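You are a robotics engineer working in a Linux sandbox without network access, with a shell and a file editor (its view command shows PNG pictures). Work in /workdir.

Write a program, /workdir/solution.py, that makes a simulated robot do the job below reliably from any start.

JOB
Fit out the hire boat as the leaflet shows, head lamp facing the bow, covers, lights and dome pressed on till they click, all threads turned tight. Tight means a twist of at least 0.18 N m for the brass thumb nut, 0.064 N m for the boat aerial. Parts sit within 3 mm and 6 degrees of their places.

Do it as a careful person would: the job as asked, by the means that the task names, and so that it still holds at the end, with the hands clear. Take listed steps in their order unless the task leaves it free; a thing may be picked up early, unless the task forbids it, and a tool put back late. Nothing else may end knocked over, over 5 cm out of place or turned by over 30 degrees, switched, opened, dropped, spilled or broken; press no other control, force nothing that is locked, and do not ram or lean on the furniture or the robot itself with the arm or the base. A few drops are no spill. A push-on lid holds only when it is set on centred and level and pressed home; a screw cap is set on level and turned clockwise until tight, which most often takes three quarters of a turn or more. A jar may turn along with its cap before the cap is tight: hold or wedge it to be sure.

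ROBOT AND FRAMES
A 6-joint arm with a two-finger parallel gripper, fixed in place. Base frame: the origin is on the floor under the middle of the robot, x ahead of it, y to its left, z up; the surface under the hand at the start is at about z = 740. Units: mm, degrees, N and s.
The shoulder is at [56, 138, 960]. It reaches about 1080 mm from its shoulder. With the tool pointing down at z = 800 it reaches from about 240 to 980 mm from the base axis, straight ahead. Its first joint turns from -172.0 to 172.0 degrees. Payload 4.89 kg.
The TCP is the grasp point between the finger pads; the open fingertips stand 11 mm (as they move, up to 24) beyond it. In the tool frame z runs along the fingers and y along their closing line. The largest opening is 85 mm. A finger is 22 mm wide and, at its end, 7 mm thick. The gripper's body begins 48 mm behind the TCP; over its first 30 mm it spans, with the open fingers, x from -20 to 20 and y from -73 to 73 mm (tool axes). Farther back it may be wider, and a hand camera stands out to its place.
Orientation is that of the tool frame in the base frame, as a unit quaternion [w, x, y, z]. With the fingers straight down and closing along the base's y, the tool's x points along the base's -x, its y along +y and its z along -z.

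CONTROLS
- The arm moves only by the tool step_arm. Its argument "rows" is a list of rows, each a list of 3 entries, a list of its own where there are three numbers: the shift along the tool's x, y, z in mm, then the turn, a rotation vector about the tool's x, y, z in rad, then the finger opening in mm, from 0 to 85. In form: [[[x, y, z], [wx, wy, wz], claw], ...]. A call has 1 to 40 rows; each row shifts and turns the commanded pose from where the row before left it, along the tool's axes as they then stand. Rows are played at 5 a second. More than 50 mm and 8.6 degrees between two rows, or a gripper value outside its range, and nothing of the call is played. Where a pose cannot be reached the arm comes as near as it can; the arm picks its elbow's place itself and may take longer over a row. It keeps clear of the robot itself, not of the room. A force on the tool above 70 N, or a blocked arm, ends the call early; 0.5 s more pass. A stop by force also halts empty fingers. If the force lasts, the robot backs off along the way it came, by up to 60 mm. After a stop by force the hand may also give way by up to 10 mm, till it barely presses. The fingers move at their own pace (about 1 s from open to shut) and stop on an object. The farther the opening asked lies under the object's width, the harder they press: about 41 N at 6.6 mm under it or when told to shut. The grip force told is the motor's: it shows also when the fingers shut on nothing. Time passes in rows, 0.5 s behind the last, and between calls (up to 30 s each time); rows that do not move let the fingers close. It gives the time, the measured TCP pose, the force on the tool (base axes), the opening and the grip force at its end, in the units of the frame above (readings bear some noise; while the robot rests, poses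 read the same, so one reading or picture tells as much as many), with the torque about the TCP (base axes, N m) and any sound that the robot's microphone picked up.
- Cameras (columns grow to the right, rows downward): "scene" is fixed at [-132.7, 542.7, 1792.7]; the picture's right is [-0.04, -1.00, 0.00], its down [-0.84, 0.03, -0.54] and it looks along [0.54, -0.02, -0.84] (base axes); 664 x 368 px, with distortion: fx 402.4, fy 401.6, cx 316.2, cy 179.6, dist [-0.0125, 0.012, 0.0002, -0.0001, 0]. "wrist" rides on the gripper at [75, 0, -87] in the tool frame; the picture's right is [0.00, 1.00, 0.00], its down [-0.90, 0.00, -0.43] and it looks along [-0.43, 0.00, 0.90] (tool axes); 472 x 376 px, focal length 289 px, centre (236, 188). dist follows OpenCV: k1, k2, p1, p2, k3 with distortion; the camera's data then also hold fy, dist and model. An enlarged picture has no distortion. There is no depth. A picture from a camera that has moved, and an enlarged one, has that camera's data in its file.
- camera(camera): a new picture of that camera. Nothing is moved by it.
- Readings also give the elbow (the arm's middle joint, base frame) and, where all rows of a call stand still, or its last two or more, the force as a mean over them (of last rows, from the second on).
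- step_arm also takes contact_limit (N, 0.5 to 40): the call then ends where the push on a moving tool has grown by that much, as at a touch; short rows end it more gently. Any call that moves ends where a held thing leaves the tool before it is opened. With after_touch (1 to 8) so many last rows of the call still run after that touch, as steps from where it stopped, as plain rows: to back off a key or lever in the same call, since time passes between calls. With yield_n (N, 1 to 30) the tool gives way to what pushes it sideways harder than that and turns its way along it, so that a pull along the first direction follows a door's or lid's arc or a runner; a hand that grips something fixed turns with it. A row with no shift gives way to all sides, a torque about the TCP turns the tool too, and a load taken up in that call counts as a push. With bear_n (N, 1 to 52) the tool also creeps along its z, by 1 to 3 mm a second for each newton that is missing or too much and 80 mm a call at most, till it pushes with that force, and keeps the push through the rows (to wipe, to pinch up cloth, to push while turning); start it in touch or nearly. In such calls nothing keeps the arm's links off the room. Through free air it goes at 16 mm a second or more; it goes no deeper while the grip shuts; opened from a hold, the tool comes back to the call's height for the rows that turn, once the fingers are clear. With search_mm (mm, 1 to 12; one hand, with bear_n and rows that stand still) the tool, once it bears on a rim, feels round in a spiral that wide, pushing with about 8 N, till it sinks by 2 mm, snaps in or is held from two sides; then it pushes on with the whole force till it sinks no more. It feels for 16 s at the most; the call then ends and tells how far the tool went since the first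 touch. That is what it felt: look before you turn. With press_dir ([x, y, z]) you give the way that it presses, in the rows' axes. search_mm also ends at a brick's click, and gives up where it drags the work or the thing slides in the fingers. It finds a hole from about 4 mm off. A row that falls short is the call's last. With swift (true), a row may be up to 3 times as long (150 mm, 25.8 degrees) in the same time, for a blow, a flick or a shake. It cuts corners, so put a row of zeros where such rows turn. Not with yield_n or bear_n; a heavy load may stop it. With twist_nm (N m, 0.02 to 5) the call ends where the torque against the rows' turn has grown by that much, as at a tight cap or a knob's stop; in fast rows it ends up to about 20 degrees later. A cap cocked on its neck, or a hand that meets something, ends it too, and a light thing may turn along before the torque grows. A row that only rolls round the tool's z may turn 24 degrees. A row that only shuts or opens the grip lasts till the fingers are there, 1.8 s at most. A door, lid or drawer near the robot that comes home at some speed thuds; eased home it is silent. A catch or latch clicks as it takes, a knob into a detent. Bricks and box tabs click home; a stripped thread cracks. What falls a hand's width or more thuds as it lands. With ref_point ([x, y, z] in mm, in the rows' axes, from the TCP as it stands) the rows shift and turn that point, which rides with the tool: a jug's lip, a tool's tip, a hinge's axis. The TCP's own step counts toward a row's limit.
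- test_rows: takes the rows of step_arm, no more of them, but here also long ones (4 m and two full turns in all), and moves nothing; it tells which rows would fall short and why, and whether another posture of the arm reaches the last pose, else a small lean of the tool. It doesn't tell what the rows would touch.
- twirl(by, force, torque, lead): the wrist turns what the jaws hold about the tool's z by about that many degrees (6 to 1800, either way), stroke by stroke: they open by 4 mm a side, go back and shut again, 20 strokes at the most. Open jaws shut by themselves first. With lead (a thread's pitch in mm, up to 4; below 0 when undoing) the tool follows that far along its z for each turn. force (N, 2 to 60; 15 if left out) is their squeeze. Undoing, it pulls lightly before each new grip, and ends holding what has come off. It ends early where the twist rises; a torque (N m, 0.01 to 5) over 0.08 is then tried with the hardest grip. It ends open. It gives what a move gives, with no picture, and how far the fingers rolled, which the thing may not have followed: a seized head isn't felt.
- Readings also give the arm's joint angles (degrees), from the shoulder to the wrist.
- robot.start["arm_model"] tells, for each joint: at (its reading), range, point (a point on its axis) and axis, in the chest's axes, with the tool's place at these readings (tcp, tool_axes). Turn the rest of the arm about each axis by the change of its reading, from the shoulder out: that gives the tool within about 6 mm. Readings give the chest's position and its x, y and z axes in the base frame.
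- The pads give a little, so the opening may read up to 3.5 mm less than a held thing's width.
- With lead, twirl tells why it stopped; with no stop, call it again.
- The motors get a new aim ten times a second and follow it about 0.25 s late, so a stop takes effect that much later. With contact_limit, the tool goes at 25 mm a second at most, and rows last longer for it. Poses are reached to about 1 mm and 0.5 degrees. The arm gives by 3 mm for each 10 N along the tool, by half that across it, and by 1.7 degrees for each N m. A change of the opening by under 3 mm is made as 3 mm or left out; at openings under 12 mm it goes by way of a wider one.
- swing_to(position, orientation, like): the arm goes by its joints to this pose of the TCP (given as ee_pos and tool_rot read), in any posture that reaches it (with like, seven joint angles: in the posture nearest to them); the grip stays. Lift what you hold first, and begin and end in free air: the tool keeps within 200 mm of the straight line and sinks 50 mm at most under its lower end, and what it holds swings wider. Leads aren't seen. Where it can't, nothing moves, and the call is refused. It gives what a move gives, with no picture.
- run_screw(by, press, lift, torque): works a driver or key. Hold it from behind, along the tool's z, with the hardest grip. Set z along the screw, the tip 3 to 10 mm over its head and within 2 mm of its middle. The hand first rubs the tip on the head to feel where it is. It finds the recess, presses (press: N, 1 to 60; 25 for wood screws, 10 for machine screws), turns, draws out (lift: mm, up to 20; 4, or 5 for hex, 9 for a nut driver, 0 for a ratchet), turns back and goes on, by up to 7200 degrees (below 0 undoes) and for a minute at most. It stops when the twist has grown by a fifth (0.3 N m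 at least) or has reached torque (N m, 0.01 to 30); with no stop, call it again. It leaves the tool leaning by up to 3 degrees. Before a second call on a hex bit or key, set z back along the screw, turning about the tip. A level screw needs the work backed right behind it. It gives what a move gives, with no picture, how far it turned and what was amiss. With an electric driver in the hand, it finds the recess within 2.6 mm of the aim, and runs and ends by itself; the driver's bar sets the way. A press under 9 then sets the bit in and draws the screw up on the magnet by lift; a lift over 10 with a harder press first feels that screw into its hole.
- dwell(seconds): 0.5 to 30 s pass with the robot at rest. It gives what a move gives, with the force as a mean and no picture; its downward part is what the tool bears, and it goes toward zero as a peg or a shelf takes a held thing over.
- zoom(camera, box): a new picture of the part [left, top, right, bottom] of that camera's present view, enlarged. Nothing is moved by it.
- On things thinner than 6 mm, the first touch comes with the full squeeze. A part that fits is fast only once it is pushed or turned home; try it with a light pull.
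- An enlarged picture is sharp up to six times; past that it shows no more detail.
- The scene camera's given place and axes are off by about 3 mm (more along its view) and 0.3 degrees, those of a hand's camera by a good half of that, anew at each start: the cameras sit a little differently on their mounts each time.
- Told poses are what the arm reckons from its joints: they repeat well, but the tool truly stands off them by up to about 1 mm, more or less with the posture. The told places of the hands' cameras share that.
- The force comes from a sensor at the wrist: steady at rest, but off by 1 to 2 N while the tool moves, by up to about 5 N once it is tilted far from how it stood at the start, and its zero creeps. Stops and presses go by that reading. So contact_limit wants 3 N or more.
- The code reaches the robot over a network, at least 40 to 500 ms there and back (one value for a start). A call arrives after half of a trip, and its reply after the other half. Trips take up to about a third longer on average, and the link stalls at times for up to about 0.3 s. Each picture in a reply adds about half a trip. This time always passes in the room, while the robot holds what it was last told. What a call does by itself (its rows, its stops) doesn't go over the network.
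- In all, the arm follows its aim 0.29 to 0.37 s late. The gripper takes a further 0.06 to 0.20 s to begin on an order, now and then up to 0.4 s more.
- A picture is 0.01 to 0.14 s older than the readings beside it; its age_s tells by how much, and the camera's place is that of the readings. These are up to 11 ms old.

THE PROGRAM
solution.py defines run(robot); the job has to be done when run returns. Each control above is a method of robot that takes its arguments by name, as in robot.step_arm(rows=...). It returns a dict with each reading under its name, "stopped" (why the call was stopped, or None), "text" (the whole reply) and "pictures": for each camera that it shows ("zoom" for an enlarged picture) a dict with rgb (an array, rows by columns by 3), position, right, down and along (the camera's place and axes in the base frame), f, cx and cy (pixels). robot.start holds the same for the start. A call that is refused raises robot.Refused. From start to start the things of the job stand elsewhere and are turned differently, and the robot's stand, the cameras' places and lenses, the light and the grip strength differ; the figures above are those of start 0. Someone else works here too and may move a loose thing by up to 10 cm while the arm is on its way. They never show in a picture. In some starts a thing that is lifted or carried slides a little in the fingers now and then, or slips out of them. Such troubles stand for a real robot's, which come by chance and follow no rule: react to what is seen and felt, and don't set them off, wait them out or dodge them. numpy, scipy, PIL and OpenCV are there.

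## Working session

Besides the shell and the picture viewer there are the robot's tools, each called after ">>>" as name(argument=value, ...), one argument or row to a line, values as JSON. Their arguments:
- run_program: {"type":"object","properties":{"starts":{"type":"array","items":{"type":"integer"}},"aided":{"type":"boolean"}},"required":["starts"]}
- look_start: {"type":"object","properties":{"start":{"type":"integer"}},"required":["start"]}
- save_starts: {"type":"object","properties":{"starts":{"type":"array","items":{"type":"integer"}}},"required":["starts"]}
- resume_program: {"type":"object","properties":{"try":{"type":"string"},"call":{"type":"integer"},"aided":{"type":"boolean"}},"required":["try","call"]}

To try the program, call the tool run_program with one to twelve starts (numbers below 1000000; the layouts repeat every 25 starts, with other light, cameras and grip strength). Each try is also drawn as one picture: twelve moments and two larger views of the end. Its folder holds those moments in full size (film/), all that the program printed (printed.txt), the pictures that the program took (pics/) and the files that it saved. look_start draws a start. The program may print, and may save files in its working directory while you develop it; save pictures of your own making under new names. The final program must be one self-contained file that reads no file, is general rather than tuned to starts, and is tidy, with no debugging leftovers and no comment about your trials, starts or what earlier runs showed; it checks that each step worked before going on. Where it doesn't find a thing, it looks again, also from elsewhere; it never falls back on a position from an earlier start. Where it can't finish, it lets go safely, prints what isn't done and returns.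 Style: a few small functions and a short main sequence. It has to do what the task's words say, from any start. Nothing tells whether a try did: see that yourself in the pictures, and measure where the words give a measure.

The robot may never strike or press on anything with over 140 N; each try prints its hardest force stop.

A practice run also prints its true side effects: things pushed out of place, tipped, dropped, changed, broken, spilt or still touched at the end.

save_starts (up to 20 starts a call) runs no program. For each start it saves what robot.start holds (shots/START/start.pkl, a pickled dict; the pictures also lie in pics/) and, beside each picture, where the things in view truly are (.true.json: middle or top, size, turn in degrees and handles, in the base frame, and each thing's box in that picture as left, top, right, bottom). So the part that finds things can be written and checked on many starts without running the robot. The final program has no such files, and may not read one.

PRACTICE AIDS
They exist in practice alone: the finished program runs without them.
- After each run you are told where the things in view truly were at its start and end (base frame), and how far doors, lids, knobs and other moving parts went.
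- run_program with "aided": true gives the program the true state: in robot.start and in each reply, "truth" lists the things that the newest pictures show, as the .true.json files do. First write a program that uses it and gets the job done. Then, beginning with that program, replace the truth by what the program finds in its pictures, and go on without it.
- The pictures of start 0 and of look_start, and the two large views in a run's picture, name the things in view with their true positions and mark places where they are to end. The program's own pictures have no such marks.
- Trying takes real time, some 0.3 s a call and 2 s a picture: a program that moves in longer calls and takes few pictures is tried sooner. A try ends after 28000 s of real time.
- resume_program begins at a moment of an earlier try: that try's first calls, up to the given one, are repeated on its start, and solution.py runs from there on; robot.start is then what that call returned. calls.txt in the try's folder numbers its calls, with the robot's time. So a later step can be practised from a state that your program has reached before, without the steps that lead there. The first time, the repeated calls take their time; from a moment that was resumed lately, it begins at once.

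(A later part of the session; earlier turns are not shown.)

View /workdir/tmp/a.png

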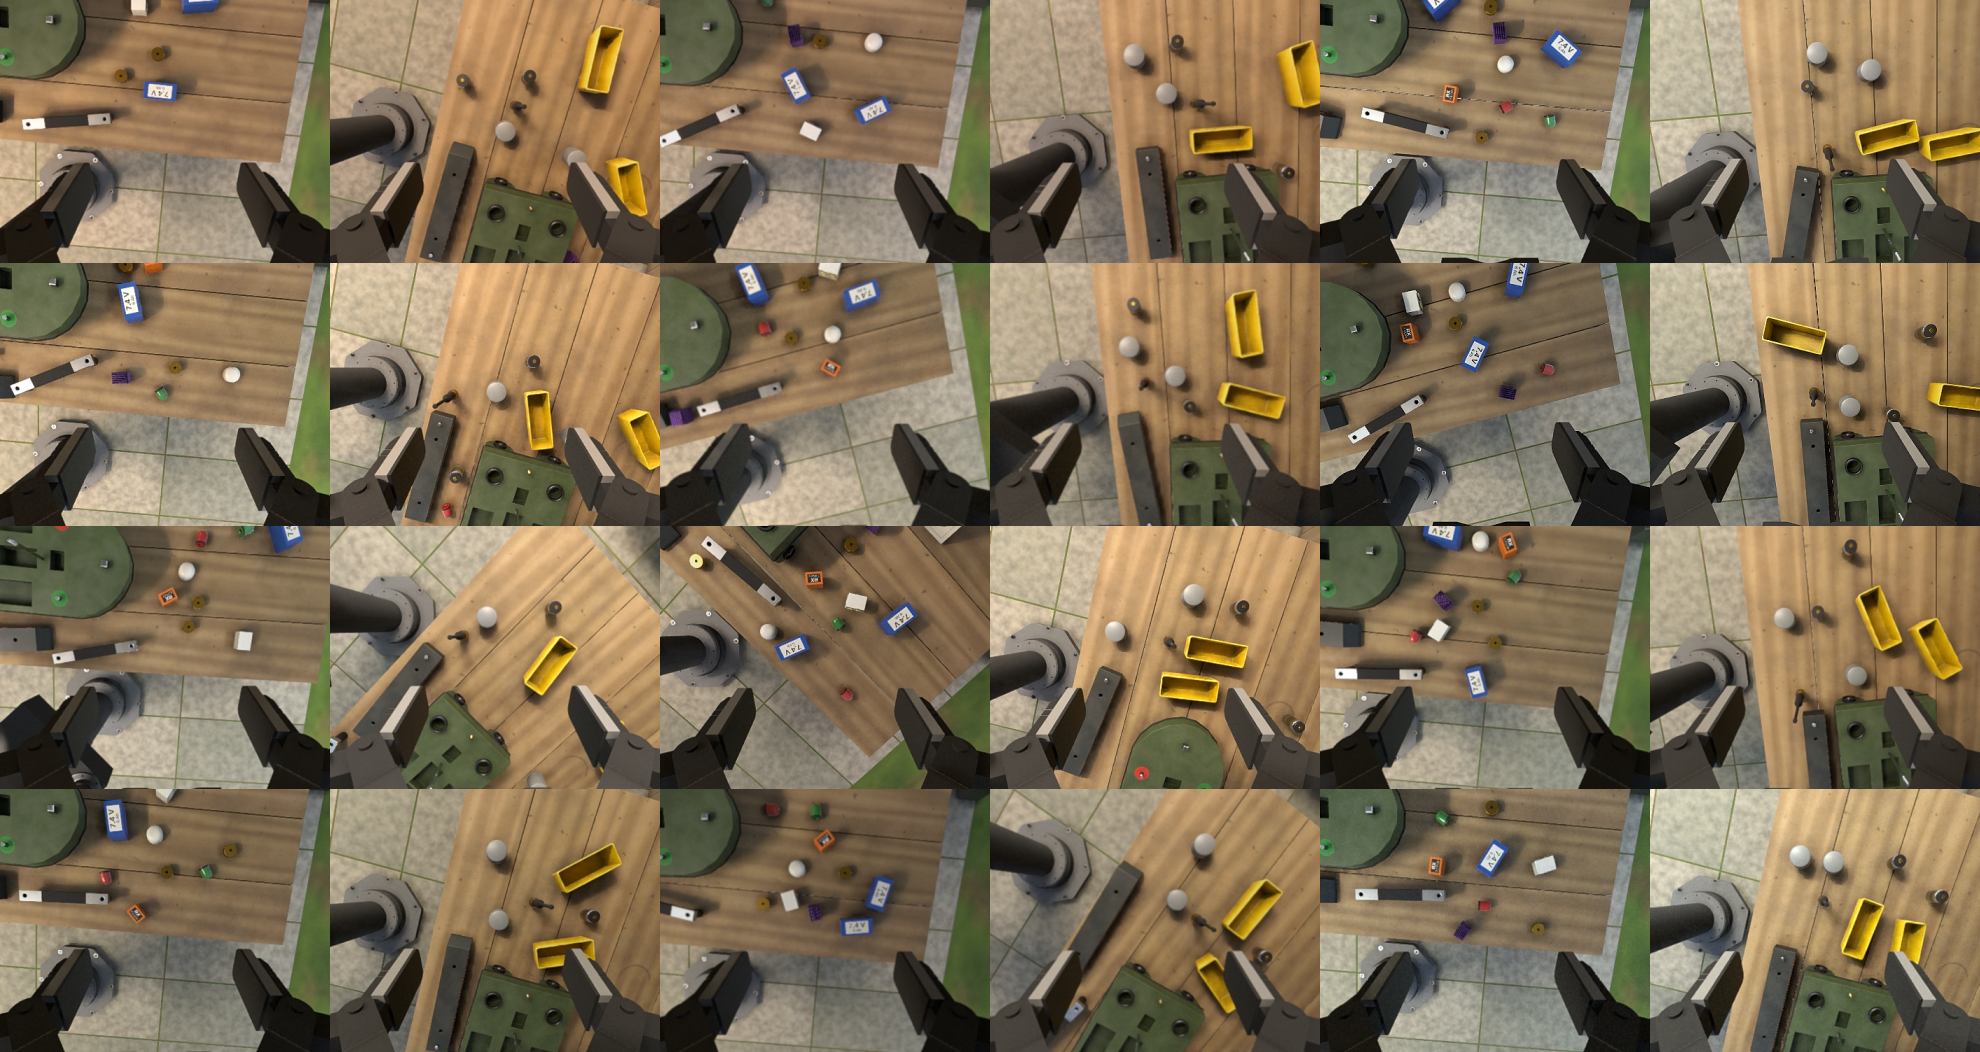

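```bash
cd /workdir; ls; cat build.sh; cat src/head.py src/a_geom.py src/b_models.py
```

```text
base0.py
build.sh
dev.py
e1.py
e2.py
e3.py
e4.py
m1.py
m2.py
m3.py
m4.py
meas.py
mont.py
pics
runs
shots
solution.py
src
start0
t1.py
tmp
#!/bin/bash
# build.sh extra...: solution.py from the sources plus extra files
cd /workdir; python3 - "$@" <<'P'
import sys,glob
fs=sorted(glob.glob('src/[a-z]_*.py'))+sys.argv[1:]
open('solution.py','w').write(open('src/head.py').read()+'\n\n'.join(open(f).read() for f in fs))
P
python3 -c "import ast;ast.parse(open('/workdir/solution.py').read())"
import functools
import itertools
import math

import cv2
import numpy as np
from numpy.linalg import inv, norm
from scipy.spatial import ConvexHull
from scipy.spatial.transform import Rotation


# ---------------------------------------------------------------- geometry

FAR = 25.0


def pose(rotation=np.eye(3), position=(0, 0, 0)):
    T = np.eye(4)
    T[:3, :3], T[:3, 3] = rotation, position
    return T


def shift(x, y, z):
    return pose(position=(x, y, z))


def turn(axis, degrees):
    i, j = {"x": (1, 2), "y": (2, 0), "z": (0, 1)}[axis]
    c, s = math.cos(math.radians(degrees)), math.sin(math.radians(degrees))
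    T = np.eye(4)
    T[i, i], T[i, j], T[j, i], T[j, j] = c, -s, s, c
    return T


def nudge(d):
    """Pose from a shift in mm and a rotation vector in degrees."""
    return pose(cv2.Rodrigues(np.radians(np.array(d[3:], float)))[0], d[:3])


def between(A, B):
    """The nudge that leads from pose A to pose B, in A's axes."""
    D = inv(A) @ B
    return np.r_[D[:3, 3], Rotation.from_matrix(D[:3, :3]).as_rotvec(degrees=True)]


def moved(T, points):
    return np.asarray(points, float) @ T[:3, :3].T + T[:3, 3]


def heading(vector):
    return math.degrees(math.atan2(vector[1], vector[0]))


def wrap(degrees):
    return (degrees + 180) % 360 - 180


def rect(x, y, length, width, z):
    return np.array([(x + i * length / 2, y + j * width / 2, z) for i, j in ((1, 1), (-1, 1), (-1, -1), (1, -1))])


def ring(x, y, radius, z, sides=36):
    a = np.arange(sides) * 2 * np.pi / sides
    return np.c_[x + radius * np.cos(a), y + radius * np.sin(a), np.full(sides, z)]


def box(x, y, length, width, z0, z1):
    return np.r_[rect(x, y, length, width, z0), rect(x, y, length, width, z1)]


def lathe(x, y, *profile, sides=36):
    return np.vstack([ring(x, y, radius, z, sides) for radius, z in profile])


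def within(points, low, high):
    return points[((points > low) & (points < high)).all(1)]


class Solid:
    """The convex hull of some points."""

    def __init__(self, points):
        self.corners = np.asarray(points, float)
        self.hull = ConvexHull(self.corners)
        self.planes = np.unique(self.hull.equations.round(5), axis=0)
        self.low, self.high = self.corners.min(0), self.corners.max(0)
        self.middle = (self.low + self.high) / 2
        self.radius = norm(self.corners - self.middle, axis=1).max()

    def heights(self, points):
        return points @ self.planes[:, :3].T + self.planes[:, 3]

    def edges(self):
        """Rows of both ends and the normals of the two faces that meet there."""
        normals = self.hull.equations[:, :3]
        return [(*self.corners[np.delete(self.hull.simplices[i], k)], normals[i], normals[j])
                for i, neighbours in enumerate(self.hull.neighbors) for k, j in enumerate(neighbours)
                if j > i and normals[i] @ normals[j] < 0.9999]


class Shape:
    """A union of convex solids with flat marks on it, and points along all its edges."""

    def __init__(self, solids, marks=(), spacing=1.5):
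        self.solids = [Solid(points) for points in solids]
        self.corners = np.vstack(solids)
        self.low, self.high = self.corners.min(0), self.corners.max(0)
        self.middle = (self.low + self.high) / 2
        self.radius = norm(self.corners - self.middle, axis=1).max()
        edges = [edge for solid in self.solids for edge in solid.edges()]
        for loop in marks:
            normal = np.cross(loop[1] - loop[0], loop[2] - loop[1])
            edges += [(a, b, normal / norm(normal), normal / norm(normal)) for a, b in zip(loop, np.roll(loop, -1, 0))]
        a, b, left, right = np.array(edges).transpose(1, 0, 2)
        length = norm(b - a, axis=1)
        count = np.maximum(1, np.round(length / spacing)).astype(int)
        edge = np.repeat(np.arange(len(a)), count)
        along = np.concatenate([(np.arange(n) + 0.5) / n for n in count])
        self.points = a[edge] + (b - a)[edge] * along[:, None]
        self.tangents, self.left, self.right = ((b - a) / length[:, None])[edge], left[edge], right[edge]
        bend = (self.left * self.right).sum(1)
        self.sharp = (bend < 0.6) | (bend > 0.99999)
        self.sparse = self.points[np.unique(np.round(self.points / 3), axis=0, return_index=True)[1]]

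    def blocks(self, points, eye, margin=0.0):
        """Which of the points are hidden from the eye by this shape, grown by the margin."""
        hidden = np.zeros(len(points), bool)
        rays = points - eye
        rays = rays / norm(rays, axis=1)[:, None]
        for solid in self.solids:
            sight = solid.middle - eye
            near = np.flatnonzero(~hidden & (sight @ sight - (rays @ sight) ** 2 < (solid.radius + abs(margin)) ** 2))
            if len(near):
                heights = solid.heights(points[near]) - margin
                rate = solid.heights(eye) - margin - heights + 1e-9
                cross = -heights / rate
                hidden[near] = np.where(rate < 0, cross, 0).max(1) < np.where(rate > 0, cross, 1).min(1)
        return hidden

    def distance(self, points):
        """How near the nearest of the points comes (FAR at the most, below 0 inside)."""
        points, nearest = within(points, self.low - FAR, self.high + FAR), FAR
        for solid in self.solids if len(points) else ():
            near = within(points, solid.low - FAR, solid.high + FAR)
            if len(near):
                nearest = min(nearest, solid.heights(near).max(1).min())
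        return nearest

    def edges_seen(self, eye):
        """Points and tangents of the outline, creases and marks as seen from the eye."""
        rays = eye - self.points
        left, right = (rays * self.left).sum(1) > 0, (rays * self.right).sum(1) > 0
        chosen = np.flatnonzero((left != right) | (left & self.sharp))
        if len(self.solids) > 1:
            chosen = chosen[~self.blocks(self.points[chosen], eye, -0.2)]
        return self.points[chosen], self.tangents[chosen]


def gap(a, A, b, B):
    """The clearance between shape a at pose A and shape b at pose B."""
    if norm(moved(A, a.middle) - moved(B, b.middle)) > a.radius + b.radius + FAR:
        return FAR
    D = inv(B) @ A
    return min(b.distance(moved(D, a.sparse)), a.distance(moved(inv(D), b.sparse)))
# ---------------------------------------------------------------- the kit

DECK = 85.0
BOW = [(115 + 110 * math.cos(a), 105 * math.sin(a)) for a in np.radians(np.linspace(-90, 90, 12))]
OUTLINE = np.array([(x, y, 0) for x, y in [(-225, -105), *BOW, (-225, 105)]])


def peg(x, y, radius, z0, z1, chamfer):
    return lathe(x, y, (radius, z0), (radius, z1 - chamfer), (radius - chamfer, z1), sides=24)


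def prism(outline, z0, z1):
    return np.r_[outline + (0, 0, z0), outline + (0, 0, z1)]


FITTINGS = [*(peg(x, 0, 3, -1, 90, 1.2) for x in (55, -115)),
            *(peg(-177, y, 20.2, -1, 9, 1.2) for y in (-67, 67)),
            *(peg(90, y, 4.6, -1, 11, 1.3) for y in (-72, 72)),
            np.r_[box(178, 0, 11.8, 11.8, -1, 10.2), rect(178, 0, 8.8, 8.8, 11.7)],
            peg(-207, 0, 3, -1, 14, 1.2)]
HULL_TOP = Shape([prism(OUTLINE, -0.3, 0), *FITTINGS],
                 [*(rect(-30, y, 128.4, 48.4, 0) for y in (-69, 69)),
                  *(rect(x, 0, 71.2, 37.2, 0) for x in (8, -68)),
                  rect(-147, 0, 37.2, 27.2, 0), rect(83, 0, 27.2, 37.2, 0),
                  *(ring(90, y, 16, 0) for y in (-72, 72))], spacing=2.5)
HULL = Shape([prism(OUTLINE, -20, 0), prism(OUTLINE * 1.03, -40, -12), prism(OUTLINE * (1, 0.95, 1), -DECK, -30),
              box(-230, 0, 30, 180, -DECK, -35), *FITTINGS], spacing=4)
LEAFLET_FACE = moved(shift(0, 0, 5) @ turn("x", 60), rect(0, 153, 426, 306, 0))
LEAFLET = Shape([np.r_[LEAFLET_FACE, rect(0, 100, 426, 204, 0)]], spacing=4)
```

```bash
cd /workdir; cat src/c_hand.py src/d_see.py src/e_arm.py e4.py; cat dev.py mont.py
```

```text
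# ---------------------------------------------------------------- the robot's body

DOWN = turn("y", 180)
CAMERA = shift(75.1, 0, -87.9) @ turn("y", -25.47) @ turn("z", 90)
JOINT_RANGE = np.array([(-168, 168), (-90, 108), (10, 145), (-62, 268), (-165, 165), (-173, 173)])
FOREARM = Shape([lathe(0, 7, (58, -58), (58, 58), (42, 392), sides=10),
                 moved(shift(0, 0, 392) @ turn("x", -90), lathe(0, 0, (44, -45), (44, 180), sides=10))], spacing=10)
WRIST = Shape([moved(turn("y", 90), lathe(0, 0, (44, -58), (44, 145), sides=10))], spacing=10)


def fingertip(opening):
    """How far the fingertips stand beyond the TCP."""
    return math.sqrt(57.5 ** 2 - (opening / 2 - 5.5) ** 2) - 33


@functools.lru_cache(None)
def hand(opening):
    """The gripper and its camera in the tool frame, at an opening in whole mm."""
    tip, gap = fingertip(opening), opening / 2
    elbow = 64 + 0.13 * opening
    finger = np.r_[rect(0, gap + 3.7, 22, 7.4, tip), box(0, gap + 7.5, 22, 15, tip - 38, tip - 11)]
    links = np.r_[rect(0, gap + 9, 24, 18, tip - 38), box(0, gap + 16, 40, 32, tip - 60, tip - 47),
                  box(0, elbow / 2 + 5, 40, elbow - 10, -100, -70)]
    return Shape([finger, finger * (1, -1, 1), links, links * (1, -1, 1), box(0, 0, 40, 84, -105, -48),
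                  lathe(0, 0, (40, -300), (40, -100), (28, -75), sides=10), box(-42, 0, 26, 32, -125, -78),
                  np.r_[moved(CAMERA, box(0, 0, 30, 28, -28, -1)), box(38, 0, 2, 20, -122, -108)]], spacing=5)


def arm_frames(q):
    """Poses of forearm, wrist and tool at the joint angles."""
    forearm = shift(60, 0, 960) @ turn("z", q[0]) @ turn("y", q[1]) @ shift(0, 0, 425) @ turn("y", q[2])
    wrist = forearm @ shift(0, 134, 392) @ turn("y", -q[3])
    return forearm, wrist, wrist @ shift(100, 0, 0) @ turn("x", 90 - q[4]) @ DOWN @ shift(0, 0, 242) @ turn("z", q[5])


def joints_for(tool, slack=0):
    """Elbow-up joint angles for a tool pose, or None where it is out of reach."""
    centre = tool[:3, 3] - 242 * tool[:3, 2] - (60, 0, 960)
    if norm(centre[:2]) < 200:
        return None
    base = heading(centre) - math.degrees(math.asin(134 / norm(centre[:2])))
    (x, _, z), axis = moved(turn("z", -base), [centre, tool[:3, 2]])
    pitch = math.atan2(-axis[0], -axis[2])
    x, z = x - 100 * math.cos(pitch), z + 100 * math.sin(pitch)
    cosine = (x * x + z * z - 425 ** 2 - 392 ** 2) / (2 * 425 * 392)
    if abs(cosine) > 1:
        return None
    elbow = math.acos(cosine)
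    shoulder = math.atan2(x, z) - math.atan2(392 * math.sin(elbow), 425 + 392 * cosine)
    q = np.r_[base, np.degrees([shoulder, elbow, shoulder + elbow - pitch, math.acos(np.clip(axis[1], -1, 1))]), 0]
    q[5] = heading(arm_frames(q)[2][:3, :3].T @ tool[:3, 0])
    return q if np.all((q > JOINT_RANGE[:, 0] - slack) & (q < JOINT_RANGE[:, 1] + slack)) else None
# ---------------------------------------------------------------- pictures

class View:
    """One picture, the camera's pose, and the bodies on the robot that may hide things in it."""

    def __init__(self, picture, correction=np.eye(4), screens=()):
        axes = np.array([picture[k] for k in ("right", "down", "along")]).T
        self.told = pose(Rotation.from_matrix(axes).as_matrix(), picture["position"])
        self.tool, self.camera = self.told @ inv(CAMERA), self.told @ correction
        self.eye = self.camera[:3, 3]
        self.focal, self.centre = picture["f"], np.array([picture["cx"], picture["cy"]]) - 0.5
        self.rgb = np.asarray(picture["rgb"], np.float32)
        self.size = np.array(self.rgb.shape[1::-1])
        self.smooth = cv2.GaussianBlur(np.sqrt(self.rgb + 10) * 20, (0, 0), 0.9)
        self.screens = [(shape, self.tool @ T) for shape, T in screens]

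    def project(self, points):
        local = (np.asarray(points, float) - self.eye) @ self.camera[:3, :3]
        return local[..., :2] / np.maximum(local[..., 2:], 1) * self.focal + self.centre

    def on_plane(self, pixels, z):
        pixels = np.asarray(pixels, float)
        rays = np.concatenate([(pixels - self.centre) / self.focal, np.ones_like(pixels[..., :1])], -1) @ self.camera[:3, :3].T
        return self.eye + rays * (z - self.eye[2]) / np.minimum(rays[..., 2:], -1e-3)

    def shows(self, points, others):
        """Which of the points lie in the picture with nothing known in front of them."""
        pixels = self.project(points)
        seen = ((pixels > 3) & (pixels < self.size - 4)).all(1)
        for shape, T in [*self.screens, *others]:
            if seen.any():
                back = inv(T)
                seen[seen] = ~shape.blocks(moved(back, points[seen]), moved(back, self.eye), 0.7)
        return seen

    def edges(self, shape, T, others, most=500):
        """The shape's visible edge points, their pixels, the normals there and the mm per pixel."""
        points, tangents = shape.edges_seen(moved(inv(T), self.eye))
        seen = np.flatnonzero(self.shows(moved(T, points), others))
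        seen = seen[::len(seen) // most + 1]
        points, tangents = points[seen], tangents[seen]
        pixels = self.project(moved(T, points))
        along = self.project(moved(T, points + 0.1 * tangents)) - pixels
        normals = along[:, ::-1] * (-1, 1) / (norm(along, axis=1)[:, None] + 1e-9)
        return points, pixels, normals, (moved(T, points) - self.eye) @ self.camera[:3, 2] / self.focal

    def steps(self, pixels, normals, reach):
        """Offsets along the normals, and how clear a step in colour lies at each (0 to 1)."""
        offsets = np.arange(-math.ceil(reach) - 1.5, math.ceil(reach) + 1.6, 0.5)
        grid = (pixels[:, None] + normals[:, None] * offsets[:, None]).astype(np.float32)
        profile = cv2.remap(self.smooth, grid[..., 0], grid[..., 1], cv2.INTER_CUBIC, borderMode=cv2.BORDER_REPLICATE)
        slope = ((profile[:, 4:] - profile[:, :-4]) ** 2).sum(2)
        peaks = slope[:, 1:-1] * ((slope[:, 1:-1] >= slope[:, 2:]) & (slope[:, 1:-1] > slope[:, :-2]))
        return offsets[3:-3], peaks / (peaks + 120)


def fit(shape, views, place, spread, reaches, others=()):
    """The parameters x with which place(x, view) lays the shape's edges on the pictures' edges.

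    spread gives each parameter's uncertainty beforehand, reaches the search widths in mm.
    """
    x, prior = np.zeros(len(spread)), np.diag(1 / np.square(spread))
    for reach in reaches:
        found = []
        for view in views:
            points, pixels, normals, scale = view.edges(shape, place(x, view), others)
            if len(points) >= 8:
                slopes = [((view.project(moved(place(x + d, view), points)) - pixels) * normals).sum(1) / 0.01
                          for d in np.eye(len(x)) * 0.01]
                span = np.clip(reach / np.median(scale), 2.5, 45)
                found.append((np.array(slopes).T, span, *view.steps(pixels, normals, span)))
        step = np.zeros(len(x))
        for share in (0.55, 0.4, 0.3, 0.22) if found else ():
            stiffness, pull = prior.copy(), -prior @ x
            for slopes, span, offsets, strength in found:
                width = max(span * share, 0.7)
                votes = strength * np.exp(-0.5 * ((offsets - (slopes @ step)[:, None]) / width) ** 2)
                weight = min(1, 80 / len(votes)) / width ** 2 / (votes.sum(1) + 0.3)
                stiffness += slopes.T @ (slopes * (weight * votes.sum(1))[:, None])
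                pull += slopes.T @ (weight * (votes @ offsets))
            step = np.linalg.solve(stiffness, pull)
        x += step
    return x


def support(shape, T, view, others=()):
    """The share of the shape's visible edges that the picture bears out, and their number."""
    _, pixels, normals, scale = view.edges(shape, T, others)
    if len(pixels) < 8:
        return 0.0, 0
    offsets, strength = view.steps(pixels, normals, max(1.2, 0.6 / np.median(scale)) + 0.5)
    return (strength * (abs(offsets) <= np.maximum(1.2, 0.6 / scale)[:, None])).max(1).mean(), len(pixels)
# ---------------------------------------------------------------- moving

class Trouble(Exception):
    """A step did not work out; it may be tried again."""


class Arm:
    """The robot's calls, with its latest readings."""

    def __init__(self, robot):
        self.robot, self.opening, self.correction = robot, 85, np.eye(4)
        self.held = self.in_hand = None
        self.note(robot.start)

    def note(self, reply):
        self.tool = pose(Rotation.from_quat(reply["tool_rot"], scalar_first=True).as_matrix(), reply["ee_pos"])
        self.joints = np.delete(reply["joint angles"], 2)
        self.width, self.force, self.reply = reply["gripper_width"], np.array(reply["contact_force"]), reply
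        return reply

    def load(self):
        return [(self.held.shape, self.in_hand)] if self.held else []

    def follow(self, poses, **options):
        """Go through the poses; returns why the arm was stopped, or None."""
        rows, last = [], self.tool
        for target in poses:
            d = between(last, target)
            count = max(1, math.ceil(max(norm(d[:3]) / 48, norm(d[3:]) / 8.4)))
            for k in range(count):
                step = between(nudge(d * k / count), nudge(d * (k + 1) / count))
                rows.append([step[:3].tolist(), np.radians(step[3:]).tolist(), float(self.opening)])
            last = target
        for k in range(0, len(rows), 40):
            if self.note(self.robot.step_arm(rows=rows[k:k + 40], **options))["stopped"]:
                return self.reply["stopped"]
        return None

    def grip(self, opening):
        self.opening = float(np.clip(opening, 0, 85))
        self.follow([self.tool] * 2)

    def look(self, at=None, size=0):
        """A wrist picture, enlarged around a ball of that radius at that point if one is given."""
        self.note(self.robot.dwell(seconds=0.5))
        screens = [(hand(round(self.width)), np.eye(4))]
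        if at is not None:
            lens = self.robot.start["pictures"]["wrist"]
            full = np.array(np.shape(lens["rgb"])[1::-1])
            local = moved(inv(self.tool @ CAMERA @ self.correction), at)
            half = full / 2 * np.clip(size * lens["f"] / max(local[2], 1) / (full.min() / 2), 1 / 6, 1)
            if half[0] < 0.4 * full[0]:
                centre = np.clip(local[:2] / local[2] * lens["f"] + (lens["cx"], lens["cy"]), half, full - half)
                reply = self.robot.zoom(camera="wrist", box=np.r_[centre - half, centre + half].round().astype(int).tolist())
                return View(reply["pictures"]["zoom"], self.correction, screens)
        return View(self.robot.camera(camera="wrist")["pictures"]["wrist"], self.correction, screens)


def clearance(world, q, opening, load=(), ignore=()):
    """How far arm, hand and load stay from the bench and all known things at the joint angles."""
    forearm, wrist, tool = arm_frames(q)
    bodies = [(hand(round(opening)), tool), (WRIST, wrist), (FOREARM, forearm)]
    nearest = min(moved(T, shape.corners)[:, 2].min() for shape, T in bodies) - world.bench
    bodies += [(shape, tool @ T) for shape, T in load]
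    return min([nearest, FAR] + [gap(*body, *thing) for body in bodies for thing in world.bodies(ignore)])


def joint_path(stops):
    """Joint angles from stop to stop, each a row's length or less from the one before."""
    path = []
    for a, b in zip(stops, stops[1:]):
        tools = [arm_frames(a + (b - a) * s)[2] for s in np.linspace(0, 1, 9)]
        steps = [between(A, B) for A, B in zip(tools, tools[1:])]
        count = math.ceil(8 * max(max(norm(d[:3]) / 45, norm(d[3:]) / 8) for d in steps) - 0.01)
        path += [a + (b - a) * (k + 1) / count for k in range(count)]
    return path


def raised(q, bodies, height):
    """Joint angles with the bodies on the tool lifted above the height, drawn in as far as reach needs."""
    tool = arm_frames(q)[2]
    rise = height - min(moved(tool @ T, shape.corners)[:, 2].min() for shape, T in bodies)
    if rise <= 0:
        return q
    inward = np.array([60, 0]) - tool[:2, 3]
    options = (joints_for(shift(*inward * share, rise) @ tool, 3) for share in np.arange(0, 0.5, 0.02))
    return next((option for option in options if option is not None), q)


def route(arm, world, goal):
    """Joint angles of a free way to the goal that passes over the things on the bench, or None."""
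    start, load = arm.joints, arm.load()
    bodies = [(hand(round(arm.width)), np.eye(4)), *load]
    needed = min(12, *(clearance(world, q, arm.width, load) - 2 for q in (start, goal)))
    near = norm(arm_frames(goal)[2][:3, 3] - arm.tool[:3, 3]) < 70
    for height in (0,) * bool(near) + (185, 260, 340):
        path = joint_path([start, *(raised(q, bodies, world.bench + height) for q in (start, goal)), goal])
        checks = path + [(a + b) / 2 for a, b in zip([start] + path, path)]
        if all(clearance(world, q, arm.width, load) > needed for q in checks):
            return path
    return None


def travel(arm, world, tool):
    goal = joints_for(tool, 2)
    path = None if goal is None else route(arm, world, goal)
    if path is None:
        raise Trouble("no free way")
    if arm.follow([arm_frames(q)[2] for q in path]):
        raise Trouble("stopped on the way")


def go_look(arm, world, target, distance, lean=0, ignore=()):
    """Bring the camera to see the target from about that distance and lean from the vertical."""
    options = []
    for tilt, bearing, scale in itertools.product((0, 12, 24, 36, 48), range(0, 360, 20), (1, 0.8)):
        camera = shift(*target) @ turn("z", bearing) @ turn("x", 180 + tilt) @ shift(0, 0, -distance * scale) @ turn("x", -8)
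        tool = camera @ inv(CAMERA)
        q = joints_for(tool)
        if q is not None:
            options.append((abs(tilt - lean) + 0.06 * abs(q - arm.joints).max() + 60 * (1 - scale), q, tool, camera[:3, 3]))
    for _, q, tool, eye in sorted(options, key=lambda option: option[0]):
        hidden = any(shape.blocks(moved(inv(T), [target]), moved(inv(T), eye))[0] for shape, T in world.bodies(ignore))
        if not hidden and tool[2, 3] > world.bench + 190 and clearance(world, q, arm.width, arm.load()) > 20 and route(arm, world, q):
            return travel(arm, world, tool)
    raise Trouble("no place to look from")
import pickle,time
class World:
    bench=740
    def __init__(s): s.b=[]
    def bodies(s,ignore=()): return s.b
def run(robot):
    arm=Arm(robot);world=World()
    h=robot.start['truth'][0];H=shift(*h['centre'][:2],825)@turn('z',h['yaw'])
    B=H@turn('z',180*(H[:2,1]@H[:2,3]<0))
    world.b=[(HULL,H),(LEAFLET,B@shift(190,200,-85))]
    out=[]
    q=joints_for(shift(*H[:2,3],1010)@turn('z',heading(H[:2,3]))@DOWN)
    if q is None: q=joints_for(shift(*H[:2,3]*.9,1010)@turn('z',heading(H[:2,3]))@DOWN)
    for r in (0,-120,120):
        q[5]=r;travel(arm,world,arm_frames(q)[2]);out.append(('cal',arm.look()))
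    for u,v in ((0,-150),(400,-130),(400,130),(0,170),(-400,130),(-400,-130)):
        t=time.time();go_look(arm,world,moved(B,(u,v,-75)),480);out.append(('survey',arm.look()))
        v=out[-1][1];print(np.round(v.camera[:3,2],2),arm.joints.round(),round(time.time()-t,1),end=';')
    pickle.dump([(k,dict(right=v.told[:3,0],down=v.told[:3,1],along=v.told[:3,2],position=v.told[:3,3],f=v.focal,cx=v.centre[0]+.5,cy=v.centre[1]+.5,rgb=v.rgb.astype(np.uint8))) for k,v in out],open('views.pkl','wb'))
import json,cv2,numpy as np,glob
np.set_printoptions(precision=2,suppress=True,linewidth=170)
def load(f):
    d=json.load(open(f[:-4]+'.json'));d={k:(np.array(v) if isinstance(v,list) else v) for k,v in d.items()}
    d['rgb']=cv2.imread(f)[...,::-1].copy();return d
def back(p,u,v,z):
    d=p['along']+p['right']*(u-p['cx'])/p['f']+p['down']*(v-p['cy'])/p.get('fy',p['f'])
    return p['position']+d*(z-p['position'][2])/d[2]
def proj(p,X):
    D=np.asarray(X,float)-p['position'];z=D@p['along']
    return np.stack([p['cx']+p['f']*(D@p['right'])/z,p['cy']+p.get('fy',p['f'])*(D@p['down'])/z],-1)
import sys,cv2,numpy as np
def mont(files,out,cols=2,scale=1.0):
    ims=[cv2.imread(f) if isinstance(f,str) else f for f in files]
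    ims=[cv2.resize(i,None,fx=scale,fy=scale,interpolation=cv2.INTER_CUBIC if scale>1 else cv2.INTER_AREA) for i in ims]
    h=max(i.shape[0] for i in ims);w=max(i.shape[1] for i in ims)
    rows=(len(ims)+cols-1)//cols
    M=np.zeros((rows*h,cols*w,3),np.uint8)
    for k,i in enumerate(ims):
        M[k//cols*h:k//cols*h+i.shape[0],k%cols*w:k%cols*w+i.shape[1]]=i
        if isinstance(files[k],str): cv2.putText(M,files[k].split('/')[-1][:-4],(k%cols*w+2,k//cols*h+12),0,0.4,(0,255,255),1)
    cv2.imwrite(out,M)
if __name__=='__main__':
    mont(sys.argv[4:],sys.argv[1],int(sys.argv[2]),float(sys.argv[3]))
```

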